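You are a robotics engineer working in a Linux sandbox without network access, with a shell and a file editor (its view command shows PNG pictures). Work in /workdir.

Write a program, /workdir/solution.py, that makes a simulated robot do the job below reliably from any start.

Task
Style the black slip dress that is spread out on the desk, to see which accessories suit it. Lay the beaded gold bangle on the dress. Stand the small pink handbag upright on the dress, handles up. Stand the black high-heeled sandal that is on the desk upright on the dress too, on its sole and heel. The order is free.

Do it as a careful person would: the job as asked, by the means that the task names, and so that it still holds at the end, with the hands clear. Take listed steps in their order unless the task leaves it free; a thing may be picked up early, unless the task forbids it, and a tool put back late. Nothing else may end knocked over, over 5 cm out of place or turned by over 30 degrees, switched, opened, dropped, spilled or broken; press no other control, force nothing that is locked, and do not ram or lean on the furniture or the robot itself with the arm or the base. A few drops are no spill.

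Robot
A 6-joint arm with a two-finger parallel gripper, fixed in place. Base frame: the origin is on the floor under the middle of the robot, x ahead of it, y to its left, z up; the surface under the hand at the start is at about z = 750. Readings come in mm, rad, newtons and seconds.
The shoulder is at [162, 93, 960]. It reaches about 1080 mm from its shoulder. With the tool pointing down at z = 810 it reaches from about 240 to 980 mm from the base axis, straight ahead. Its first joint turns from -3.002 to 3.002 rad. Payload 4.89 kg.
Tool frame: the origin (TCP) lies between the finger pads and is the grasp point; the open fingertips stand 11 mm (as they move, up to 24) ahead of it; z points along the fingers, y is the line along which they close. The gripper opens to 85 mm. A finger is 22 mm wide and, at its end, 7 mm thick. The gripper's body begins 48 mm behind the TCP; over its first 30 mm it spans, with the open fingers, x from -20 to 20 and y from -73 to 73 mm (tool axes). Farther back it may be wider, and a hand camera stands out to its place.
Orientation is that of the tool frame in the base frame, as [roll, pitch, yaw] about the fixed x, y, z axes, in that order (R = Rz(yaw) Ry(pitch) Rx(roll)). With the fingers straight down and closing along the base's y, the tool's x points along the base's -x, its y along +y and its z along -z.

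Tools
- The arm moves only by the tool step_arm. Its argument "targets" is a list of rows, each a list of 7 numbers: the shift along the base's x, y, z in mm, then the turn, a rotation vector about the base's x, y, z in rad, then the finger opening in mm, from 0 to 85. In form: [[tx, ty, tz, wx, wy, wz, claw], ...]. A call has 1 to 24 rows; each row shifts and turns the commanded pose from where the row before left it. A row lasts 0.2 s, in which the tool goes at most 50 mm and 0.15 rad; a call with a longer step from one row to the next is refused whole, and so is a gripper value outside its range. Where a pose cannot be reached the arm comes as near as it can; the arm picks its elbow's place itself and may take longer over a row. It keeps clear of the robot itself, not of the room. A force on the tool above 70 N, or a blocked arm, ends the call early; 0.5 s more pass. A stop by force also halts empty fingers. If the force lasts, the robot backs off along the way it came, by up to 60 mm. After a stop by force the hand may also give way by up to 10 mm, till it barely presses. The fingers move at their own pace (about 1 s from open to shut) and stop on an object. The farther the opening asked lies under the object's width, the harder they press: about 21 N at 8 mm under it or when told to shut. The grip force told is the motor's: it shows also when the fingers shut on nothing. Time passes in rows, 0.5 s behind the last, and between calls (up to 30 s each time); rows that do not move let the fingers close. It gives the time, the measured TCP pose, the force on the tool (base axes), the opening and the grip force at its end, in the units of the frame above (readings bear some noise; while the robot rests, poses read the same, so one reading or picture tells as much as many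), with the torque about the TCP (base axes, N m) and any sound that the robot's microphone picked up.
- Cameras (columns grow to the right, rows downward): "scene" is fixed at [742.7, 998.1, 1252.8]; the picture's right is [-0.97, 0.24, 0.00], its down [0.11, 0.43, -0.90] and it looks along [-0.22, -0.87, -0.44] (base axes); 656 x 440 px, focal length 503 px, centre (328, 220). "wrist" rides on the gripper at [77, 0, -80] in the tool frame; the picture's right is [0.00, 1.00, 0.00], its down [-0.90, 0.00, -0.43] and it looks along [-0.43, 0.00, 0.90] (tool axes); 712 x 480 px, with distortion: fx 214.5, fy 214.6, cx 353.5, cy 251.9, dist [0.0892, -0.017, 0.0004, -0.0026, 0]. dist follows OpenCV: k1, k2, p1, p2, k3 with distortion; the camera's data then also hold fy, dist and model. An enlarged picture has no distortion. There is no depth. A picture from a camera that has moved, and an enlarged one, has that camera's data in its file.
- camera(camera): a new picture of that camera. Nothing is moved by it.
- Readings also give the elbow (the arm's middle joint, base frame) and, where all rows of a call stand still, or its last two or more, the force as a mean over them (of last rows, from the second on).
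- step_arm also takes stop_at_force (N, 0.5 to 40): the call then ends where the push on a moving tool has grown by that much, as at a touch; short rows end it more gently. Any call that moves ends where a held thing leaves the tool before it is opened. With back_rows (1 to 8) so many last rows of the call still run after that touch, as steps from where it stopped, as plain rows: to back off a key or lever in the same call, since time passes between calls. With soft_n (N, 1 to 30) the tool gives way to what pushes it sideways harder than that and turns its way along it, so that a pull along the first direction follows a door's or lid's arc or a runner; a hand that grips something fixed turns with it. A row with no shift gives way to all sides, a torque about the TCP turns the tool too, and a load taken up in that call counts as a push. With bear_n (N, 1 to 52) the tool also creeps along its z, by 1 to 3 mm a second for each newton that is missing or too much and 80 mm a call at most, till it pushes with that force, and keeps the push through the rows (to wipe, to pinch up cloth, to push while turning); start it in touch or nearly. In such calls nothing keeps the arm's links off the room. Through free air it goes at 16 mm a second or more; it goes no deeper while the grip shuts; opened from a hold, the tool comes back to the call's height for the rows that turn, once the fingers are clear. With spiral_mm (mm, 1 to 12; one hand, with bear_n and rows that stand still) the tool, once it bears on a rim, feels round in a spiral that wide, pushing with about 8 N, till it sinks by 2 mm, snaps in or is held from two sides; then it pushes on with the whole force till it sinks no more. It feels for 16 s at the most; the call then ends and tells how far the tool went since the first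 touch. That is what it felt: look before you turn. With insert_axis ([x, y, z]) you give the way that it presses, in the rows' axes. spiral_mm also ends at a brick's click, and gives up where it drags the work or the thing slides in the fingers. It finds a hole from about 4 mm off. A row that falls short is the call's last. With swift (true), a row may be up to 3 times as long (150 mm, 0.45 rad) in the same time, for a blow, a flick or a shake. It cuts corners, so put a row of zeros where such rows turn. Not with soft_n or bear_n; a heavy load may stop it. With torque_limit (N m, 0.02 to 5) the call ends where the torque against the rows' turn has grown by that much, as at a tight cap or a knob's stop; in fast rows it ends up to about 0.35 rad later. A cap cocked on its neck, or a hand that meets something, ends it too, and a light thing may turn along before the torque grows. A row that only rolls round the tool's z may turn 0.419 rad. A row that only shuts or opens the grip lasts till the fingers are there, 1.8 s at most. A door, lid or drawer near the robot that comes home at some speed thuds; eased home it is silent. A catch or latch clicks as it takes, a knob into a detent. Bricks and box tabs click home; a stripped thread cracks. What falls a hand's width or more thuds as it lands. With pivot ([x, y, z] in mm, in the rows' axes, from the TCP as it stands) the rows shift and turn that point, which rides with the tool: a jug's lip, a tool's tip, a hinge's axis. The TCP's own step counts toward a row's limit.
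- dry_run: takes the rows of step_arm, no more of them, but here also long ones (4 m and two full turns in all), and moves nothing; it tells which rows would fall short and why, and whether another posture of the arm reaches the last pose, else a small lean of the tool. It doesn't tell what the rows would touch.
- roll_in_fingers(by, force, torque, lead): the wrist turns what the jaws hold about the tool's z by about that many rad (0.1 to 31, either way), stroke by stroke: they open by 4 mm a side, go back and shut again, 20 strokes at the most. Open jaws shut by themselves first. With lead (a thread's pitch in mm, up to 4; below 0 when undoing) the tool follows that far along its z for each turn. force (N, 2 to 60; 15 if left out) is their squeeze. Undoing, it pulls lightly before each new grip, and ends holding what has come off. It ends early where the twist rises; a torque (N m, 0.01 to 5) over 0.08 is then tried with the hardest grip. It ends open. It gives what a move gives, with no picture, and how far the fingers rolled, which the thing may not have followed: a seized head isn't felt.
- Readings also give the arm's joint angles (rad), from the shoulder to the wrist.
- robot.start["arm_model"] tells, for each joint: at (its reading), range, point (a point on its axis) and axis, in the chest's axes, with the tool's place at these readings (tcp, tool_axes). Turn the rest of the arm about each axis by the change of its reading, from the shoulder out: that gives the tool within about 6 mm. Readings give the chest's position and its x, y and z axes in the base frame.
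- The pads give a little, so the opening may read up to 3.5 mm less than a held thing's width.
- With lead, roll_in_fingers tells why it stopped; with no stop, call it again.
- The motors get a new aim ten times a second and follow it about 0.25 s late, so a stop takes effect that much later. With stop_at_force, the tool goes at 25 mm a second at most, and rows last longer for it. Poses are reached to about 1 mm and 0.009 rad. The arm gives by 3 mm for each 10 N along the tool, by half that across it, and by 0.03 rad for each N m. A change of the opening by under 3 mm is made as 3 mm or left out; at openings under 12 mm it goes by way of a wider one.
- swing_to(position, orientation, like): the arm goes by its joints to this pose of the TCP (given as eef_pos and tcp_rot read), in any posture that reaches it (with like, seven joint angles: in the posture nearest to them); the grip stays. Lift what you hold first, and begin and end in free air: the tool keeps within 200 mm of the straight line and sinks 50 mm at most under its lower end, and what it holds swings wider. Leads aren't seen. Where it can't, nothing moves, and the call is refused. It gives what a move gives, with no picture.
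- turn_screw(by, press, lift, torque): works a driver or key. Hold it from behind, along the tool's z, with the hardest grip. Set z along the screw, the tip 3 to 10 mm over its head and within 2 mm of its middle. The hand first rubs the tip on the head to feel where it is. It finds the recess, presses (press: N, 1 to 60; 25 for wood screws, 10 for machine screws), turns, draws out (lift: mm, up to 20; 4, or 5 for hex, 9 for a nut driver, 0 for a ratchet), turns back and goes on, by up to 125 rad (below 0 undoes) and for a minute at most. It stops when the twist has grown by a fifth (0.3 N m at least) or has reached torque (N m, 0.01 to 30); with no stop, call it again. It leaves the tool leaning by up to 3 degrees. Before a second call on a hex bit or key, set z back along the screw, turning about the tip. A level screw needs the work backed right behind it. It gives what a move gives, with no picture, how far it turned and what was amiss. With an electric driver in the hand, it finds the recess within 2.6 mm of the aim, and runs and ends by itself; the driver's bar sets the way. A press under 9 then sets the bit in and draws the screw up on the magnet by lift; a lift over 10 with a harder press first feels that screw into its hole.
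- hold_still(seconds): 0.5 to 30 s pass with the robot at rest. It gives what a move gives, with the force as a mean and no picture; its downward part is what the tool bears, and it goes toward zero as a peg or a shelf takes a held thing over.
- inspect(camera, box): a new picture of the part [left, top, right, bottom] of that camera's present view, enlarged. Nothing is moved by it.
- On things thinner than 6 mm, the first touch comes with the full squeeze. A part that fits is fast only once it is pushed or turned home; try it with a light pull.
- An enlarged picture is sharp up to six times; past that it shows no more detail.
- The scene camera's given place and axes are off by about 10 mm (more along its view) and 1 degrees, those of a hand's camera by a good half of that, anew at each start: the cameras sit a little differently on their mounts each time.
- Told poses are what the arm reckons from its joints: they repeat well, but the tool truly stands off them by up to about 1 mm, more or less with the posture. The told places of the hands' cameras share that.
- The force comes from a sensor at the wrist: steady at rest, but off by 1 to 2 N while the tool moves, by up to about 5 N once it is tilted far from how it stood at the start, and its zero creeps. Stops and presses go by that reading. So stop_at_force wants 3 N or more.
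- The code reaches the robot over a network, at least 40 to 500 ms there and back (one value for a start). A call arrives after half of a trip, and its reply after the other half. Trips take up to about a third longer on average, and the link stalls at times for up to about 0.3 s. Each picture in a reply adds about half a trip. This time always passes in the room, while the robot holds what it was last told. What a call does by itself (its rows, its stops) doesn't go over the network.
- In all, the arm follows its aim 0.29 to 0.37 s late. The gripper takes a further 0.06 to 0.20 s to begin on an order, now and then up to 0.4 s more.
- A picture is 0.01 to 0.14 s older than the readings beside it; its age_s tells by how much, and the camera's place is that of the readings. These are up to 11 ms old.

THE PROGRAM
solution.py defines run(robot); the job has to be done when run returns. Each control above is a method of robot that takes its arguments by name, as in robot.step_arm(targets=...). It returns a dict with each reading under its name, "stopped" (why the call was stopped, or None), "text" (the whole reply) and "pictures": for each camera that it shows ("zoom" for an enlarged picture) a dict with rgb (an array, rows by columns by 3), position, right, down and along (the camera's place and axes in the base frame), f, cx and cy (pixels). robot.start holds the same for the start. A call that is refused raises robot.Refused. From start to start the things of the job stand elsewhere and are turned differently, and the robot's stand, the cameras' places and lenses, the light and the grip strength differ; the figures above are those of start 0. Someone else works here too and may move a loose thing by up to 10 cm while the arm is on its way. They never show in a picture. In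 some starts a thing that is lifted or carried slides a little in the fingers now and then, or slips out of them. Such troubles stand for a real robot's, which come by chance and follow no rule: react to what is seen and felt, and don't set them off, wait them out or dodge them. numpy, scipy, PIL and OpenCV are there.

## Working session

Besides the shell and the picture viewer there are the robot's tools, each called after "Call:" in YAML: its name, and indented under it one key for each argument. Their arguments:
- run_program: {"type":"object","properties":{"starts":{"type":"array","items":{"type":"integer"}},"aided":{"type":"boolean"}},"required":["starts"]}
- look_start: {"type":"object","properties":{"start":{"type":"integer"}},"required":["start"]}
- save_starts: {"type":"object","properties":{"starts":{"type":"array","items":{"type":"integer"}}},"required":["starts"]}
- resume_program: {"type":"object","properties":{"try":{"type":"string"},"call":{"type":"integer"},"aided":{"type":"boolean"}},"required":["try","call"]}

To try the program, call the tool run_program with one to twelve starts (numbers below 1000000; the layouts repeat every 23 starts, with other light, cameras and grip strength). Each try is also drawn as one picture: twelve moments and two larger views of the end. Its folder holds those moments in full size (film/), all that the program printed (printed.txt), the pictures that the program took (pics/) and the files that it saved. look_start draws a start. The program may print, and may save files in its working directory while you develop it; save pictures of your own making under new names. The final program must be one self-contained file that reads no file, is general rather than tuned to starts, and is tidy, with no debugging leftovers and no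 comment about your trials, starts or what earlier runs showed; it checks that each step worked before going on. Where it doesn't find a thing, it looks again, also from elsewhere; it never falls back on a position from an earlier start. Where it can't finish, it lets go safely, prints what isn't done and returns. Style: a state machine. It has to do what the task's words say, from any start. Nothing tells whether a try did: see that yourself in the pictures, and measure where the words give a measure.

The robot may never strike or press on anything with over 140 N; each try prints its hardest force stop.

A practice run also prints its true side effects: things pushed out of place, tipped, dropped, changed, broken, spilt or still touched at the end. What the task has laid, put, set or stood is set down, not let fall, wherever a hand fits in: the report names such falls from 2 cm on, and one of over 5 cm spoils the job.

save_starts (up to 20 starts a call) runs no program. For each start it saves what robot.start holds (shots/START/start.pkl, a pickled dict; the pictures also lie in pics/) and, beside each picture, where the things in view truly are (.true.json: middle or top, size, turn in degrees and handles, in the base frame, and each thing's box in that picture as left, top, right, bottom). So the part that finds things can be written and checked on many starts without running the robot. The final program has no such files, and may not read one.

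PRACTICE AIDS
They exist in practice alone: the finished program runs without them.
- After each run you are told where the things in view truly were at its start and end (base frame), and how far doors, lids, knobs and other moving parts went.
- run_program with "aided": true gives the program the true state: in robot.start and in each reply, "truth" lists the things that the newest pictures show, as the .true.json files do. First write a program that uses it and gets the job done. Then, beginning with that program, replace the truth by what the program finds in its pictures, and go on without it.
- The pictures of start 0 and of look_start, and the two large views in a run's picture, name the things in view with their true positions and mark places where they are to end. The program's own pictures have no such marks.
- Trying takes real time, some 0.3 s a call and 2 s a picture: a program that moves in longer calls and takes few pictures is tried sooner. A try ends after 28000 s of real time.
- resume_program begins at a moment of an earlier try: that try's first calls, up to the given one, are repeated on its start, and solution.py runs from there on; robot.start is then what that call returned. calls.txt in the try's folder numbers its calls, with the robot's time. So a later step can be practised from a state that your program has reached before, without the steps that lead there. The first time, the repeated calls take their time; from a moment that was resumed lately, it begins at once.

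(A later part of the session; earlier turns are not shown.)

```bash
cd /workdir; for s in 52 56; do echo == $s; grep -n "sandal" runs/009_start$s/out.txt | cut -c1-260; done; grep "sandal" runs/008_start28/out.txt | cut -c1-260
```

```text
== 52
23:  85.0 sight sandal     > PLAN     p [ 479.9  -26.9 1150.3] y 180 F [-0.7, -0.4, -0.2] w 85.2 gf 0.1 #11 est [490.9 -26.2] 119 true [494.0, -27.0, 833.0] -241 tilt 0 foot 750.0 margin 0  
24:  85.0 plan sandal      > APPROACH p [ 479.9  -26.9 1150.3] y 180 F [-0.7, -0.4, -0.2] w 85.2 gf 0.1 #11 est [490.9 -26.2] 119  
25:  90.7 approach sandal  > DESCEND  p [481.5  -1.9 904.7] y 118 F [-1.2, 0.2, 0.4] w 85.2 gf 0.1 #13 est [492.8 -27.2] 118 true [494.0, -27.0, 833.0] -241 tilt 0 foot 750.0  
26:  96.8 descend sandal   > GRIP     p [510.7 -55.3 798.7] y 119 F [-1.2, 0.5, 0.3] w 85.2 gf 0.0 #14 est [492.8 -27.2] 118 true [494.0, -27.0, 833.0] -241 tilt 0 foot 750.0  
27:  99.7 grip sandal      > LIFT     p [510.4 -55.2 798.9] y 119 F [-1.7, 0.2, 0.8] w 56.8 gf 35.6 #15 est [492.8 -27.2] 118 true [494.0, -27.0, 833.0] -241 tilt 0 foot 750.0  
28: 101.6 lift sandal      > CARRY    p [510.2 -55.5 818.3] y 118 F [-1.1, -0.1, -2.8] w 56.8 gf 35.6 #16 est [492.8 -27.2] 118 true [494.0, -27.0, 853.0] -242 tilt 1 foot 768.0  
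29: 104.3 carry sandal     > CARRY    p [550.4 -36.6 818.2] y 119 F [-1.8, 0.0, -2.0] w 56.8 gf 35.5 #17 est [492.8 -27.2] 118 true [534.0, -8.0, 853.0] -241 tilt 0 foot 769.0  
30: 106.3 carry sandal     > SET_DOWN p [565.9 -28.9 818.6] y 119 F [-0.8, 0.8, 0.6] w 56.0 gf 34.9 #17 est [492.8 -27.2] 118 stopped in row 6: the force on the tool changed by as much as was asked; the commanded pose now lies on the row's line, as far along a
31: 107.5 set_down sandal  > RELEASE  p [565.7 -29.  818.6] y 119 F [-0.2, 0.0, 0.2] w 56.0 gf 34.9 #17 est [548.   -1.1] 119 stopped in row 3: the force on the tool changed by as much as was asked; the commanded pose now lies on the row's line, as far along a
32: 111.8 release sandal   > SIGHT    p [536.4  22.7 922.4] y 119 F [-1.0, 0.1, -0.8] w 84.8 gf 0.1 #17 est [548.   -1.1] 119  
33: 115.2 sight sandal     > PLAN     p [ 479.8   -0.2 1150.3] y 180 F [-1.1, 0.5, -0.6] w 84.8 gf 0.0 #18 est [542.4  15.8] 128 true [545.0, 16.0, 833.0] -233 tilt 0 foot 750.0 margin 0  
34: 115.2 plan sandal      > APPROACH p [ 479.8   -0.2 1150.3] y 180 F [-1.1, 0.5, -0.6] w 84.8 gf 0.0 #18 est [542.4  15.8] 128  
35: 120.7 approach sandal  > DESCEND  p [527.9  38.7 904.2] y 127 F [-1.5, 0.2, 0.2] w 84.8 gf 0.0 #20 est [544.3  15.8] 127 true [545.0, 16.0, 833.0] -233 tilt 0 foot 750.0  
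36: 126.8 descend sandal   > GRIP     p [566.  -10.2 799. ] y 127 F [-1.5, 0.2, 0.0] w 84.8 gf 0.1 #21 est [544.3  15.8] 127 true [545.0, 16.0, 833.0] -233 tilt 0 foot 750.0  
37: 129.8 grip sandal      > LIFT     p [565.3 -10.3 799.2] y 127 F [-1.7, -0.1, 1.1] w 56.8 gf 35.4 #22 est [544.3  15.8] 127 true [544.0, 15.0, 833.0] -232 tilt 0 foot 750.0  
38: 131.7 lift sandal      > CARRY    p [565.5  -8.5 817.6] y 128 F [-1.5, -0.3, -2.2] w 56.8 gf 35.4 #23 est [544.3  15.8] 127 true [544.0, 17.0, 852.0] -232 tilt 1 foot 768.0  
39: 133.6 carry sandal     > CARRY    p [588.4  -6.1 818.5] y 128 F [-1.6, 0.2, -2.2] w 56.8 gf 35.4 #24 est [544.3  15.8] 127 true [567.0, 19.0, 852.0] -232 tilt 1 foot 768.0  
40: 135.5 carry sandal     > CARRY    p [611.5  -1.6 818.1] y 128 F [-1.8, 0.3, -1.8] w 56.8 gf 36.2 #25 est [544.3  15.8] 127 true [590.0, 24.0, 852.0] -231 tilt 0 foot 768.0  
41: 138.2 carry sandal     > CARRY    p [655.7  -0.7 817.7] y 129 F [-1.7, -0.2, -2.2] w 56.8 gf 35.1 #26 est [544.3  15.8] 127 true [634.0, 24.0, 852.0] -231 tilt 0 foot 768.0  
42: 141.0 carry sandal     > CARRY    p [699.4   0.1 817.7] y 128 F [-1.6, 0.2, -2.0] w 56.8 gf 36.0 #27 est [544.3  15.8] 127 true [678.0, 26.0, 852.0] -232 tilt 0 foot 768.0  
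43: 143.7 carry sandal     > CARRY    p [744.7   2.  818.2] y 128 F [-2.1, 0.4, -1.6] w 56.8 gf 35.4 #28 est [544.3  15.8] 127 true [723.0, 27.0, 852.0] -232 tilt 0 foot 768.0  
44: 146.4 carry sandal     > CARRY    p [789.5   2.9 817.9] y 128 F [-2.0, 0.6, -2.0] w 56.8 gf 35.6 #29 est [544.3  15.8] 127 true [768.0, 28.0, 852.0] -232 tilt 0 foot 768.0  
45: 149.2 carry sandal     > CARRY    p [832.    3.8 818.3] y 128 F [-1.8, 0.2, -1.8] w 56.8 gf 35.6 #30 est [544.3  15.8] 127 true [811.0, 28.0, 853.0] -231 tilt 3 foot 763.0  
46: 152.1 carry sandal     > SET_DOWN p [877.4   5.8 817.9] y 128 F [-2.0, 0.1, -2.2] w 56.8 gf 35.9 #31 est [544.3  15.8] 127 true [857.0, 30.0, 853.0] -231 tilt 3 foot 762.0  
47: 155.4 set_down sandal  > RELEASE  p [877.2   5.8 803.2] y 128 F [-1.2, 0.2, -1.1] w 56.8 gf 36.0 #31 est [855.2  30.4] 128 stopped in row 13: the force on the tool changed by as much as was asked; the commanded pose now lies on the row's line, as far along
48: 159.5 release sandal   > SIGHT    p [840.3  52.6 907.7] y 128 F [-1.2, 0.3, -0.1] w 84.8 gf 0.0 #31 est [855.2  30.4] 128  
49: 162.7 sight sandal     > CHOOSE   p [ 745.2   30.3 1150.3] y 180 F [-1.0, 0.0, -0.3] w 84.8 gf 0.0 #32 est [852.4  31.4] 128 true [855.0, 33.0, 836.0] -231 tilt 0 foot 752.0 margin 67  
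50: 162.7 choose sandal    > SIGHT    p [ 745.2   30.3 1150.3] y 180 F [-1.0, 0.0, -0.3] w 84.8 gf 0.0 #32 est [597.5 283.1] 0  
69: 212.9 sight sandal     > CHOOSE   p [ 743.    31.4 1150.6] y 180 F [-1.0, 0.3, -0.2] w 85.2 gf 0.0 #38 est [852.4  31.4] 128 true [855.0, 33.0, 836.0] -231 tilt 0 foot 752.0 margin 67  
70: 212.9 choose sandal    > SIGHT    p [ 743.    31.4 1150.6] y 180 F [-1.0, 0.3, -0.2] w 85.2 gf 0.0 #38 est [ 853.3 -201. ] 138  
== 56
21:  87.7 sight sandal     > PLAN     p [ 479.4   77.6 1149.4] y 180 F [0.2, -0.9, 0.2] w 84.8 gf 0.0 #11 est [585.6  75.9] -110 true [586.0, 73.0, 833.0] -109 tilt 0 foot 750.0 margin 0  
22:  87.7 plan sandal      > APPROACH p [ 479.4   77.6 1149.4] y 180 F [0.2, -0.9, 0.2] w 84.8 gf 0.0 #11 est [585.6  75.9] -110  
23:  94.0 approach sandal  > DESCEND  p [574.7  49.  903.4] y 252 F [-1.3, 1.5, -2.0] w 84.8 gf 0.0 #13 est [585.6  74.1] -108 true [586.0, 73.0, 833.0] -109 tilt 0 foot 750.0  
24: 100.2 descend sandal   > GRIP     p [593.9 105.8 799.4] y 252 F [-1.7, 1.4, -1.5] w 84.8 gf 0.0 #14 est [585.6  74.1] -108 true [586.0, 73.0, 833.0] -109 tilt 0 foot 750.0  
25: 103.6 grip sandal      > LIFT     p [594.  105.7 799.8] y 252 F [-1.1, 2.0, -0.8] w 57.0 gf 36.7 #15 est [585.6  74.1] -108 true [584.0, 74.0, 833.0] -109 tilt 0 foot 750.0  
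26: 105.7 lift sandal      > CARRY    p [594.2 106.6 818. ] y 252 F [-1.9, 1.9, -4.5] w 57.0 gf 37.1 #16 est [585.6  74.1] -108 true [585.0, 75.0, 851.0] -109 tilt 1 foot 767.0  
27: 108.5 carry sandal     > SET_DOWN p [631.3 115.7 817.6] y 251 F [-1.9, 1.5, -3.1] w 57.0 gf 36.2 #17 est [585.6  74.1] -108 true [618.0, 80.0, 833.0] -111 tilt 0 foot 750.0  
28: 110.0 set_down sandal  > RELEASE  p [631.5 115.5 817.6] y 251 F [-2.0, 1.7, -2.2] w 57.0 gf 37.4 #17 est [622.6  83.7] 251 stopped in row 3: the force on the tool changed by as much as was asked; the commanded pose now lies on the row's line, as far along 
29: 114.7 release sandal   > SIGHT    p [611.9  58.7 920.9] y 251 F [-1.8, 1.7, -2.1] w 85.1 gf 0.1 #17 est [622.6  83.7] 251  
30: 118.2 sight sandal     > PLAN     p [ 513.    83.2 1150.9] y 180 F [0.2, -0.7, -0.2] w 85.1 gf 0.0 #18 est [617.9  82.7] 248 true [619.0, 80.0, 833.0] -111 tilt 0 foot 750.0 margin 0  
31: 118.2 plan sandal      > APPROACH p [ 513.    83.2 1150.9] y 180 F [0.2, -0.7, -0.2] w 85.1 gf 0.0 #18 est [617.9  82.7] 248  
32: 124.5 approach sandal  > DESCEND  p [605.8  55.6 904.5] y 249 F [-1.7, 2.1, -1.1] w 85.1 gf 0.0 #20 est [618.8  79.9] 249 true [619.0, 80.0, 833.0] -111 tilt 0 foot 750.0  
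33: 130.8 descend sandal   > GRIP     p [627.4 112.  799. ] y 249 F [-1.0, 1.5, -1.4] w 85.1 gf 0.0 #21 est [618.8  79.9] 249 true [619.0, 80.0, 833.0] -111 tilt 0 foot 750.0  
34: 134.2 grip sandal      > LIFT     p [627.5 111.8 799.4] y 249 F [-0.7, 1.4, -0.2] w 57.0 gf 36.1 #22 est [618.8  79.9] 249 true [616.0, 81.0, 833.0] -111 tilt 0 foot 750.0  
35: 136.3 lift sandal      > CARRY    p [629.8 112.1 817.4] y 249 F [-1.8, 1.5, -4.6] w 57.0 gf 36.8 #23 est [618.8  79.9] 249 true [618.0, 81.0, 851.0] -111 tilt 1 foot 767.0  
36: 138.8 carry sandal     > CARRY    p [663.4 119.6 817.7] y 249 F [-2.0, 2.0, -3.8] w 57.0 gf 36.9 #24 est [618.8  79.9] 249 true [652.0, 89.0, 852.0] -111 tilt 0 foot 768.0  
37: 141.6 carry sandal     > CARRY    p [697.  129.8 818.1] y 248 F [-1.6, 1.1, -3.9] w 57.0 gf 36.9 #25 est [618.8  79.9] 249 true [686.0, 99.0, 852.0] -112 tilt 0 foot 769.0  
38: 144.3 carry sandal     > CARRY    p [732.  137.7 817.6] y 248 F [-1.6, 1.7, -3.7] w 57.0 gf 36.5 #26 est [618.8  79.9] 249 true [720.0, 107.0, 852.0] -112 tilt 0 foot 768.0  
39: 147.0 carry sandal     > CARRY    p [766.8 145.7 818. ] y 248 F [-2.1, 2.0, -3.7] w 57.0 gf 36.6 #27 est [618.8  79.9] 249 true [755.0, 115.0, 852.0] -112 tilt 1 foot 768.0  
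40: 149.7 carry sandal     > CARRY    p [801.  153.6 818.1] y 248 F [-1.9, 1.5, -3.7] w 57.0 gf 36.6 #28 est [618.8  79.9] 249 true [789.0, 123.0, 852.0] -112 tilt 0 foot 768.0  
41: 152.4 carry sandal     > SET_DOWN p [835.7 161.6 818.2] y 248 F [-2.1, 0.9, -4.0] w 57.0 gf 36.7 #29 est [618.8  79.9] 249 true [824.0, 131.0, 852.0] -112 tilt 1 foot 768.0  
42: 156.5 set_down sandal  > RELEASE  p [836.2 162.1 801.9] y 248 F [-1.3, 2.2, -2.1] w 57.0 gf 37.0 #29 est [825.9 130.7] 248 stopped in row 15: the force on the tool changed by as much as was asked; the commanded pose now lies on the row's line, as far along
43: 160.8 release sandal   > SIGHT    p [813.8 105.4 905.1] y 248 F [-1.1, 1.6, -2.1] w 84.8 gf 0.1 #29 est [825.9 130.7] 248  
44: 164.6 sight sandal     > CHOOSE   p [ 715.4  130.4 1150.3] y 180 F [0.1, -0.7, 0.3] w 84.8 gf 0.0 #30 est [823.1 134.4] 248 true [825.0, 131.0, 836.0] -112 tilt 0 foot 752.0 margin 69  
45: 164.6 choose sandal    > SIGHT    p [ 715.4  130.4 1150.3] y 180 F [0.1, -0.7, 0.3] w 84.8 gf 0.0 #30 est [538.8 508.1] 0  
64: 215.8 sight sandal     > CHOOSE   p [ 713.7  134.  1150.5] y 180 F [-0.9, -0.3, 0.1] w 85.1 gf 0.1 #36 est [823.1 133.5] 248 true [825.0, 131.0, 836.0] -112 tilt 0 foot 752.0 margin 69  
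65: 215.8 choose sandal    > SIGHT    p [ 713.7  134.  1150.5] y 180 F [-0.9, -0.3, 0.1] w 85.1 gf 0.1 #36 est [856.5 -87.3] 226  
  81.8 sight sandal     > PLAN     p [ 480.7 -118.3 1150.1] y 180 F [0.3, 0.5, -0.2] w 85.2 gf 0.1 #11 est [ 554.7 -117.2] 38 true [556.0, -117.0, 833.0] 37 tilt 0 foot 750.0 margin 0  
  81.8 plan sandal      > APPROACH p [ 480.7 -118.3 1150.1] y 180 F [0.3, 0.5, -0.2] w 85.2 gf 0.1 #11 est [ 554.7 -117.2] 38  
  89.6 approach sandal  > DESCEND  p [579.1 -99.4 904.4] y 37 F [-0.8, -0.5, -1.0] w 85.2 gf 0.1 #13 est [ 554.7 -115.3] 38 true [556.0, -117.0, 833.0] 37 tilt 0 foot 750.0  
  95.8 descend sandal   > GRIP     p [ 530.6 -135.3  798.9] y 37 F [-1.1, -0.8, -1.5] w 85.2 gf 0.1 #14 est [ 554.7 -115.3] 38 true [556.0, -117.0, 833.0] 37 tilt 0 foot 750.0  
  98.7 grip sandal      > LIFT     p [ 530.8 -135.3  799.3] y 37 F [-0.3, -1.2, -0.8] w 56.8 gf 30.5 #15 est [ 554.7 -115.3] 38 true [555.0, -116.0, 833.0] 37 tilt 0 foot 750.0  
 100.6 lift sandal      > CARRY    p [ 529.  -137.7  817.3] y 38 F [-0.8, -0.9, -4.0] w 56.8 gf 31.0 #16 est [ 554.7 -115.3] 38 true [553.0, -118.0, 852.0] 38 tilt 1 foot 767.0  
 103.3 carry sandal     > CARRY    p [ 555.  -103.1  818.8] y 49 F [-1.4, -0.8, -3.7] w 56.8 gf 31.0 #17 est [ 554.7 -115.3] 38 true [575.0, -79.0, 853.0] 49 tilt 0 foot 769.0  
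 105.4 carry sandal     > SET_DOWN p [567.2 -87.9 819. ] y 55 F [-1.3, -0.8, -1.8] w 56.8 gf 30.8 #17 est [ 554.7 -115.3] 38 stopped in row 6: the force on the tool changed by as much as was asked; the commanded pose now lies on the row's line, as far along as
 106.5 set_down sandal  > RELEASE  p [567.4 -87.9 819.1] y 55 F [-1.9, -0.1, -1.2] w 56.8 gf 31.1 #17 est [584.6 -59.7] 55 stopped in row 3: the force on the tool changed by as much as was asked; the commanded pose now lies on the row's line, as far along as t
 110.9 release sandal   > SIGHT    p [601.1 -39.1 922.4] y 55 F [-1.5, -0.2, -1.4] w 85.2 gf 0.2 #17 est [584.6 -59.7] 55  
 115.8 sight sandal     > PLAN     p [ 480.9  -59.6 1150.2] y 180 F [0.0, 0.5, 0.1] w 85.2 gf 0.0 #18 est [586.5 -59.7] 56 true [589.0, -60.0, 833.0] 55 tilt 0 foot 750.0 margin 0  
 115.8 plan sandal      > APPROACH p [ 480.9  -59.6 1150.2] y 180 F [0.0, 0.5, 0.1] w 85.2 gf 0.0 #18 est [586.5 -59.7] 56  
 123.0 approach sandal  > DESCEND  p [605.9 -36.7 904.5] y 53 F [-1.0, -0.3, -0.8] w 85.2 gf 0.1 #20 est [587.4 -57.8] 55 true [589.0, -60.0, 833.0] 55 tilt 0 foot 750.0  
 129.2 descend sandal   > GRIP     p [571.1 -85.2 798.7] y 55 F [-1.2, -0.5, -0.7] w 85.2 gf 0.1 #21 est [587.4 -57.8] 55 true [589.0, -60.0, 833.0] 55 tilt 0 foot 750.0  
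 132.1 grip sandal      > LIFT     p [571.2 -85.2 799.1] y 55 F [-0.6, -0.5, -0.3] w 56.8 gf 31.4 #22 est [587.4 -57.8] 55 true [588.0, -59.0, 833.0] 55 tilt 0 foot 750.0  
 134.0 lift sandal      > CARRY    p [569.7 -85.9 818.4] y 55 F [-1.1, -0.4, -3.7] w 56.8 gf 30.9 #23 est [587.4 -57.8] 55 true [587.0, -60.0, 852.0] 55 tilt 0 foot 768.0  
 136.8 carry sandal     > CARRY    p [597.  -51.8 817.4] y 60 F [-1.3, -0.7, -3.0] w 56.8 gf 31.2 #24 est [587.4 -57.8] 55 true [611.0, -25.0, 852.0] 60 tilt 0 foot 768.0  
 139.5 carry sandal     > CARRY    p [622.9 -17.9 818.5] y 66 F [-1.3, -0.5, -3.1] w 56.8 gf 31.1 #25 est [587.4 -57.8] 55 true [634.0, 11.0, 853.0] 66 tilt 0 foot 769.0  
 142.2 carry sandal     > CARRY    p [649.6  17.3 818.1] y 72 F [-1.5, -0.4, -2.9] w 56.8 gf 30.6 #26 est [587.4 -57.8] 55 true [659.0, 47.0, 852.0] 72 tilt 0 foot 769.0  
 144.9 carry sandal     > CARRY    p [676.9  51.5 817.7] y 77 F [-1.6, -0.6, -2.6] w 56.8 gf 30.5 #27 est [587.4 -57.8] 55 true [683.0, 82.0, 852.0] 77 tilt 0 foot 768.0  
 147.6 carry sandal     > CARRY    p [702.8  85.5 817.9] y 83 F [-1.0, -0.2, -2.9] w 56.8 gf 30.8 #28 est [587.4 -57.8] 55 true [706.0, 116.0, 852.0] 83 tilt 0 foot 769.0  
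 150.3 carry sandal     > CARRY    p [730.3 119.4 818.1] y 88 F [-1.8, -0.1, -2.9] w 56.8 gf 31.0 #29 est [587.4 -57.8] 55 true [731.0, 150.0, 852.0] 88 tilt 0 foot 768.0  
 153.1 carry sandal     > CARRY    p [756.5 154.8 818.4] y 93 F [-1.4, -0.4, -2.6] w 56.8 gf 30.9 #30 est [587.4 -57.8] 55 true [754.0, 185.0, 853.0] -266 tilt 1 foot 768.0  
 155.6 carry sandal     > CARRY    p [793.7 147.1 817.1] y 101 F [-1.7, 0.2, -2.5] w 56.8 gf 30.1 #31 est [587.4 -57.8] 55 true [787.0, 177.0, 851.0] -259 tilt 0 foot 767.0  
 158.1 carry sandal     > CARRY    p [831.9 138.9 818.8] y 108 F [-1.3, 0.2, -2.3] w 56.8 gf 31.1 #32 est [587.4 -57.8] 55 true [821.0, 168.0, 853.0] -252 tilt 0 foot 769.0  
 160.6 carry sandal     > CARRY    p [868.3 132.1 817.4] y 116 F [-1.7, 0.0, -2.2] w 56.8 gf 30.7 #33 est [587.4 -57.8] 55 true [855.0, 157.0, 853.0] -244 tilt 5 foot 760.0  
 163.2 carry sandal     > CARRY    p [906.  123.6 818. ] y 124 F [-0.9, 0.3, -1.5] w 56.8 gf 30.5 #34 est [587.4 -57.8] 55 true [889.0, 146.0, 854.0] -236 tilt 5 foot 761.0  
 165.7 carry sandal     > SET_DOWN p [942.2 115.9 818. ] y 131 F [-1.1, 0.2, -1.4] w 56.8 gf 30.5 #35 est [587.4 -57.8] 55 true [923.0, 137.0, 854.0] -229 tilt 5 foot 761.0  
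 169.3 set_down sandal  > RELEASE  p [942.6 117.3 802.2] y 131 F [-1.4, 0.7, 0.0] w 56.8 gf 31.0 #35 est [919.6 141. ] 131 stopped in row 14: the force on the tool changed by as much as was asked; the commanded pose now lies on the row's line, as far along as 
 173.7 release sandal   > SIGHT    p [903.2 161.5 905.3] y 131 F [-0.8, 0.3, 0.0] w 85.2 gf 0.1 #35 est [919.6 141. ] 131  
 176.7 sight sandal     > CHOOSE   p [ 808.5  141.5 1150.1] y 180 F [0.3, 0.1, 0.5] w 85.2 gf 0.0 #36 est [916.8 139.2] 131 true [921.0, 141.0, 836.0] -229 tilt 0 foot 752.0 margin 79  
 176.7 choose sandal    > SIGHT    p [ 808.5  141.5 1150.1] y 180 F [0.3, 0.1, 0.5] w 85.2 gf 0.0 #36 est [551.9 501.2] 0  
 230.7 sight sandal     > CHOOSE   p [ 806.6  139.4 1150.6] y 180 F [-0.4, 0.6, 0.7] w 85.2 gf 0.1 #42 est [916.8 138.2] 131 true [921.0, 141.0, 836.0] -229 tilt 0 foot 752.0 margin 79  
 230.7 choose sandal    > SIGHT    p [ 806.6  139.4 1150.6] y 180 F [-0.4, 0.6, 0.7] w 85.2 gf 0.1 #42 est [884.6 -93.8] 270  
```

Call:
run_program:
  starts: [69,70,71,72,73,74,75,76,77,78,79,80]
  aided: true

```text
start 69: the program ran to its end; ended at 205 s after 114 calls; force stops 0; side effects: none; picture: runs/010_start69/film.png
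truly, at the start (base frame, mm): beaded bangle middle [551.0, 491.0, 755.0], turned 16.0 degrees; slip dress middle [905.0, -1.0, 752.0], its own corners (two of the hem, then the upper outer ends) [[675.0, -373.0, 751.0], [1134.0, -374.0, 751.0], [1013.0, 549.0, 751.0], [798.0, 549.0, 751.0]], the middle of its top edge [905.0, 349.0, 751.0], 100% lying open; small handbag middle [438.0, -218.0, 876.0], turned -180.0 degrees; black evening sandal middle [559.0, 152.0, 833.0], turned 175.0 degrees
truly, at the end (base frame, mm): beaded bangle middle [815.0, 267.0, 759.0], turned 7.0 degrees; slip dress middle [905.0, -1.0, 752.0], its own corners (two of the hem, then the upper outer ends) [[675.0, -373.0, 751.0], [1134.0, -374.0, 751.0], [1013.0, 547.0, 751.0], [797.0, 549.0, 751.0]], the middle of its top edge [905.0, 349.0, 751.0], 100% lying open; small handbag middle [860.0, -152.0, 878.0], turned 179.0 degrees; black evening sandal middle [951.0, 90.0, 836.0], turned -171.0 degrees
truly, parts that move: jewellery box lid turns from 0 (shut) to 105 (open) degrees: -0 at the start, -0 to -0 on the way, -0 at the end; notebook cover turns from 178 (shut) to 0 (open) degrees: 0 at the start, 0 to 0 on the way, 0 at the end
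Done: the handbag, the sandal and the bangle are on the dress.

start 70: the program ran to its end; ended at 258 s after 135 calls; force stops 0; side effects: none; picture: runs/010_start70/film.png
truly, at the start (base frame, mm): beaded bangle middle [582.0, 98.0, 755.0], turned 87.0 degrees; slip dress middle [905.0, 49.0, 752.0], its own corners (two of the hem, then the upper outer ends) [[675.0, -323.0, 751.0], [1134.0, -324.0, 751.0], [1013.0, 599.0, 751.0], [798.0, 599.0, 751.0]], the middle of its top edge [905.0, 399.0, 751.0], 100% lying open; small handbag middle [531.0, -85.0, 876.0], turned 129.0 degrees; black evening sandal middle [441.0, 191.0, 833.0], turned -1.0 degrees
truly, at the end (base frame, mm): beaded bangle middle [879.0, 306.0, 759.0], turned 68.0 degrees; slip dress middle [905.0, 48.0, 752.0], its own corners (two of the hem, then the upper outer ends) [[675.0, -323.0, 751.0], [1134.0, -324.0, 751.0], [1013.0, 598.0, 751.0], [797.0, 598.0, 751.0]], the middle of its top edge [904.0, 398.0, 751.0], 100% lying open; small handbag middle [847.0, -99.0, 878.0], turned 130.0 degrees; black evening sandal middle [795.0, 125.0, 836.0], turned -2.0 degrees
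112s carry sandal > SET_DOWN w 56.8 
Done: the handbag, the sandal and the bangle are on the dress.

start 71: the program ran to its end; ended at 195 s after 106 calls; force stops 0; side effects: none; picture: runs/010_start71/film.png
truly, at the start (base frame, mm): beaded bangle middle [555.0, 237.0, 755.0], turned -100.0 degrees; slip dress middle [955.0, -1.0, 752.0], its own corners (two of the hem, then the upper outer ends) [[725.0, -373.0, 751.0], [1184.0, -374.0, 751.0], [1063.0, 549.0, 751.0], [848.0, 549.0, 751.0]], the middle of its top edge [955.0, 349.0, 751.0], 100% lying open; small handbag middle [612.0, -346.0, 876.0], turned -161.0 degrees; black evening sandal middle [595.0, 87.0, 833.0], turned -80.0 degrees
truly, at the end (base frame, mm): beaded bangle middle [896.0, 256.0, 759.0], turned -101.0 degrees; slip dress middle [954.0, 0.0, 752.0], its own corners (two of the hem, then the upper outer ends) [[721.0, -365.0, 751.0], [1184.0, -374.0, 751.0], [1063.0, 549.0, 751.0], [848.0, 549.0, 751.0]], the middle of its top edge [955.0, 349.0, 751.0], 100% lying open; small handbag middle [869.0, -157.0, 878.0], turned -163.0 degrees; black evening sandal middle [910.0, 76.0, 836.0], turned -65.0 degrees
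Done: the handbag, the sandal and the bangle are on the dress.

start 72: the program ran to its end; ended at 230 s after 112 calls; force stops 0; side effects: none; picture: runs/010_start72/film.png
truly, at the start (base frame, mm): beaded bangle middle [571.0, 423.0, 755.0], turned -52.0 degrees; slip dress middle [905.0, -1.0, 752.0], its own corners (two of the hem, then the upper outer ends) [[675.0, -373.0, 751.0], [1134.0, -374.0, 751.0], [1013.0, 549.0, 751.0], [798.0, 549.0, 751.0]], the middle of its top edge [905.0, 349.0, 751.0], 100% lying open; small handbag middle [538.0, -199.0, 876.0], turned -100.0 degrees; black evening sandal middle [577.0, 23.0, 833.0], turned -157.0 degrees
truly, at the end (base frame, mm): beaded bangle middle [817.0, 261.0, 759.0], turned -57.0 degrees; slip dress middle [905.0, -1.0, 752.0], its own corners (two of the hem, then the upper outer ends) [[675.0, -373.0, 751.0], [1134.0, -374.0, 751.0], [1013.0, 549.0, 751.0], [798.0, 549.0, 751.0]], the middle of its top edge [905.0, 349.0, 751.0], 100% lying open; small handbag middle [862.0, -148.0, 878.0], turned -100.0 degrees; black evening sandal middle [951.0, 77.0, 836.0], turned -156.0 degrees
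truly, parts that move: jewellery box lid turns from 0 (shut) to 105 (open) degrees: -0 at the start, -0 to -0 on the way, -0 at the end; notebook cover turns from 178 (shut) to 0 (open) degrees: 0 at the start, 0 to 0 on the way, 0 at the end
Done: the handbag, the sandal and the bangle are on the dress.

start 73: the program ran to its end; ended at 255 s after 130 calls; force stops 0; side effects: none; picture: runs/010_start73/film.png
truly, at the start (base frame, mm): beaded bangle middle [549.0, 402.0, 755.0], turned -46.0 degrees; slip dress middle [855.0, -51.0, 752.0], its own corners (two of the hem, then the upper outer ends) [[625.0, -423.0, 751.0], [1084.0, -424.0, 751.0], [963.0, 499.0, 751.0], [748.0, 499.0, 751.0]], the middle of its top edge [855.0, 299.0, 751.0], 100% lying open; small handbag middle [500.0, -509.0, 876.0], turned 127.0 degrees; black evening sandal middle [472.0, -52.0, 833.0], turned -141.0 degrees
truly, at the end (base frame, mm): beaded bangle middle [911.0, 216.0, 759.0], turned -54.0 degrees; slip dress middle [855.0, -50.0, 752.0], its own corners (two of the hem, then the upper outer ends) [[626.0, -422.0, 751.0], [1084.0, -424.0, 751.0], [963.0, 499.0, 751.0], [748.0, 499.0, 751.0]], the middle of its top edge [855.0, 299.0, 751.0], 100% lying open; small handbag middle [791.0, -198.0, 878.0], turned 129.0 degrees; black evening sandal middle [852.0, 33.0, 836.0], turned -142.0 degrees
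truly, parts that move: lint roller drum turns from 0 (shut) to 360 (open) degrees: 0 at the start, 0 to 0 on the way, 0 at the end; jewellery box lid turns from 0 (shut) to 105 (open) degrees: -0 at the start, -0 to -0 on the way, -0 at the end; notebook cover turns from 178 (shut) to 0 (open) degrees: 0 at the start, 0 to 0 on the way, 0 at the end
120s carry sandal > SET_DOWN w 56.8 
Done: the handbag, the sandal and the bangle are on the dress.

start 74: the program ran to its end; ended at 235 s after 132 calls; force stops 0; side effects: none; picture: runs/010_start74/film.png
truly, at the start (base frame, mm): beaded bangle middle [556.0, 506.0, 755.0], turned -113.0 degrees; slip dress middle [955.0, 49.0, 752.0], its own corners (two of the hem, then the upper outer ends) [[725.0, -323.0, 751.0], [1184.0, -324.0, 751.0], [1063.0, 599.0, 751.0], [848.0, 599.0, 751.0]], the middle of its top edge [955.0, 399.0, 751.0], 100% lying open; small handbag middle [674.0, -374.0, 876.0], turned -1.0 degrees; black evening sandal middle [556.0, -117.0, 833.0], turned 127.0 degrees
truly, at the end (base frame, mm): beaded bangle middle [874.0, 351.0, 759.0], turned -82.0 degrees; slip dress middle [955.0, 48.0, 752.0], its own corners (two of the hem, then the upper outer ends) [[725.0, -323.0, 751.0], [1184.0, -324.0, 751.0], [1063.0, 599.0, 751.0], [847.0, 598.0, 751.0]], the middle of its top edge [954.0, 399.0, 751.0], 100% lying open; small handbag middle [852.0, -96.0, 878.0], turned -1.0 degrees; black evening sandal middle [922.0, 141.0, 836.0], turned -160.0 degrees
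truly, parts that move: lint roller drum turns from 0 (shut) to 360 (open) degrees: 0 at the start, 0 to 0 on the way, 0 at the end; jewellery box lid turns from 0 (shut) to 105 (open) degrees: -0 at the start, -0 to -0 on the way, -0 at the end; notebook cover turns from 178 (shut) to 0 (open) degrees: 0 at the start, 0 to 0 on the way, 0 at the end
105s carry sandal > SET_DOWN w 56.9 
Done: the handbag, the sandal and the bangle are on the dress.

start 75: the program ran to its end; ended at 213 s after 114 calls; force stops 0; side effects: none; picture: runs/010_start75/film.png
truly, at the start (base frame, mm): beaded bangle middle [601.0, 287.0, 755.0], turned 96.0 degrees; slip dress middle [905.0, -51.0, 752.0], its own corners (two of the hem, then the upper outer ends) [[675.0, -423.0, 751.0], [1134.0, -424.0, 751.0], [1013.0, 499.0, 751.0], [798.0, 499.0, 751.0]], the middle of its top edge [905.0, 299.0, 751.0], 100% lying open; small handbag middle [548.0, -447.0, 876.0], turned -133.0 degrees; black evening sandal middle [494.0, -27.0, 833.0], turned -151.0 degrees
truly, at the end (base frame, mm): beaded bangle middle [905.0, 206.0, 759.0], turned 89.0 degrees; slip dress middle [905.0, -51.0, 752.0], its own corners (two of the hem, then the upper outer ends) [[675.0, -423.0, 751.0], [1134.0, -424.0, 751.0], [1013.0, 499.0, 751.0], [798.0, 499.0, 751.0]], the middle of its top edge [905.0, 299.0, 751.0], 100% lying open; small handbag middle [849.0, -201.0, 878.0], turned -134.0 degrees; black evening sandal middle [860.0, 21.0, 836.0], turned -151.0 degrees
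truly, parts that move: jewellery box lid turns from 0 (shut) to 105 (open) degrees: -0 at the start, -0 to -0 on the way, -0 at the end
Done: the handbag, the sandal and the bangle are on the dress.

start 76: the program ran to its end; ended at 289 s after 148 calls; force stops 0; side effects: none; picture: runs/010_start76/film.png
truly, at the start (base frame, mm): beaded bangle middle [485.0, 317.0, 755.0], turned -93.0 degrees; slip dress middle [955.0, -1.0, 752.0], its own corners (two of the hem, then the upper outer ends) [[725.0, -373.0, 751.0], [1184.0, -374.0, 751.0], [1063.0, 549.0, 751.0], [848.0, 549.0, 751.0]], the middle of its top edge [955.0, 349.0, 751.0], 100% lying open; small handbag middle [560.0, -445.0, 876.0], turned -98.0 degrees; black evening sandal middle [624.0, 49.0, 833.0], turned 160.0 degrees
truly, at the end (base frame, mm): beaded bangle middle [870.0, 291.0, 759.0], turned -101.0 degrees; slip dress middle [954.0, -1.0, 752.0], its own corners (two of the hem, then the upper outer ends) [[723.0, -374.0, 751.0], [1184.0, -374.0, 751.0], [1063.0, 549.0, 751.0], [848.0, 549.0, 751.0]], the middle of its top edge [955.0, 349.0, 751.0], 100% lying open; small handbag middle [879.0, -161.0, 878.0], turned -96.0 degrees; black evening sandal middle [856.0, 78.0, 836.0], turned 159.0 degrees
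truly, parts that move: lint roller drum turns from 0 (shut) to 360 (open) degrees: 0 at the start, 0 to 0 on the way, 0 at the end
120s carry sandal > SET_DOWN w 56.8 
151s lift sandal > SET_DOWN w 56.8 
171s approach sandal > SIGHT w 85.1 
Done: the handbag, the sandal and the bangle are on the dress.

start 77: the program ran to its end; ended at 179 s after 106 calls; force stops 0; side effects: none; picture: runs/010_start77/film.png
truly, at the start (base frame, mm): beaded bangle middle [570.0, 400.0, 755.0], turned 118.0 degrees; slip dress middle [955.0, 49.0, 752.0], its own corners (two of the hem, then the upper outer ends) [[725.0, -323.0, 751.0], [1184.0, -324.0, 751.0], [1063.0, 599.0, 751.0], [848.0, 599.0, 751.0]], the middle of its top edge [955.0, 399.0, 751.0], 100% lying open; small handbag middle [613.0, -237.0, 876.0], turned -109.0 degrees; black evening sandal middle [540.0, 61.0, 833.0], turned -45.0 degrees
truly, at the end (base frame, mm): beaded bangle middle [844.0, 291.0, 759.0], turned 112.0 degrees; slip dress middle [954.0, 48.0, 752.0], its own corners (two of the hem, then the upper outer ends) [[725.0, -323.0, 751.0], [1184.0, -324.0, 751.0], [1063.0, 597.0, 751.0], [847.0, 597.0, 751.0]], the middle of its top edge [954.0, 397.0, 751.0], 100% lying open; small handbag middle [897.0, -120.0, 878.0], turned -108.0 degrees; black evening sandal middle [889.0, 122.0, 836.0], turned -47.0 degrees
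truly, parts that move: jewellery box lid turns from 0 (shut) to 105 (open) degrees: -0 at the start, -0 to -0 on the way, -0 at the end
Done: the handbag, the sandal and the bangle are on the dress.

start 78: the program ran to its end; ended at 202 s after 115 calls; force stops 0; side effects: none; picture: runs/010_start78/film.png
truly, at the start (base frame, mm): beaded bangle middle [464.0, 314.0, 755.0], turned 119.0 degrees; slip dress middle [855.0, -51.0, 752.0], its own corners (two of the hem, then the upper outer ends) [[625.0, -423.0, 751.0], [1084.0, -424.0, 751.0], [963.0, 499.0, 751.0], [748.0, 499.0, 751.0]], the middle of its top edge [855.0, 299.0, 751.0], 100% lying open; small handbag middle [433.0, -321.0, 876.0], turned 151.0 degrees; black evening sandal middle [491.0, -54.0, 833.0], turned 92.0 degrees
truly, at the end (base frame, mm): beaded bangle middle [805.0, 202.0, 759.0], turned 113.0 degrees; slip dress middle [855.0, -51.0, 752.0], its own corners (two of the hem, then the upper outer ends) [[625.0, -423.0, 751.0], [1084.0, -423.0, 751.0], [963.0, 499.0, 751.0], [747.0, 498.0, 751.0]], the middle of its top edge [855.0, 299.0, 751.0], 100% lying open; small handbag middle [860.0, -206.0, 878.0], turned 151.0 degrees; black evening sandal middle [803.0, 22.0, 836.0], turned 123.0 degrees
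truly, parts that move: jewellery box lid turns from 0 (shut) to 105 (open) degrees: -0 at the start, -0 to -0 on the way, -0 at the end
Done: the handbag, the sandal and the bangle are on the dress.

start 79: the program ran to its end; ended at 193 s after 102 calls; force stops 0; side effects: none; picture: runs/010_start79/film.png
truly, at the start (base frame, mm): beaded bangle middle [544.0, 502.0, 755.0], turned 14.0 degrees; slip dress middle [905.0, 49.0, 752.0], its own corners (two of the hem, then the upper outer ends) [[675.0, -323.0, 751.0], [1134.0, -324.0, 751.0], [1013.0, 599.0, 751.0], [798.0, 599.0, 751.0]], the middle of its top edge [905.0, 399.0, 751.0], 100% lying open; small handbag middle [563.0, -173.0, 876.0], turned -45.0 degrees; black evening sandal middle [586.0, 73.0, 833.0], turned -19.0 degrees
truly, at the end (base frame, mm): beaded bangle middle [810.0, 322.0, 759.0], turned 9.0 degrees; slip dress middle [905.0, 49.0, 752.0], its own corners (two of the hem, then the upper outer ends) [[675.0, -323.0, 751.0], [1134.0, -324.0, 751.0], [1013.0, 599.0, 751.0], [798.0, 599.0, 751.0]], the middle of its top edge [905.0, 399.0, 751.0], 100% lying open; small handbag middle [873.0, -94.0, 878.0], turned -44.0 degrees; black evening sandal middle [810.0, 125.0, 836.0], turned -21.0 degrees
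truly, parts that move: jewellery box lid turns from 0 (shut) to 105 (open) degrees: -0 at the start, -0 to -0 on the way, -0 at the end; notebook cover turns from 178 (shut) to 0 (open) degrees: 0 at the start, 0 to 0 on the way, 0 at the end
Done: the handbag, the sandal and the bangle are on the dress.

start 80: the program ran to its end; ended at 187 s after 110 calls; force stops 0; side effects: none; picture: runs/010_start80/film.png
truly, at the start (base frame, mm): beaded bangle middle [477.0, 232.0, 755.0], turned -27.0 degrees; slip dress middle [905.0, -1.0, 752.0], its own corners (two of the hem, then the upper outer ends) [[675.0, -373.0, 751.0], [1134.0, -374.0, 751.0], [1013.0, 549.0, 751.0], [798.0, 549.0, 751.0]], the middle of its top edge [905.0, 349.0, 751.0], 100% lying open; small handbag middle [505.0, -278.0, 876.0], turned -131.0 degrees; black evening sandal middle [536.0, 28.0, 833.0], turned 60.0 degrees
truly, at the end (base frame, mm): beaded bangle middle [805.0, 261.0, 759.0], turned -33.0 degrees; slip dress middle [905.0, -2.0, 752.0], its own corners (two of the hem, then the upper outer ends) [[675.0, -373.0, 751.0], [1134.0, -374.0, 751.0], [1013.0, 549.0, 751.0], [797.0, 549.0, 751.0]], the middle of its top edge [905.0, 349.0, 751.0], 100% lying open; small handbag middle [874.0, -159.0, 878.0], turned -134.0 degrees; black evening sandal middle [828.0, 87.0, 836.0], turned -31.0 degrees
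Done: the handbag, the sandal and the bangle are on the dress.
```

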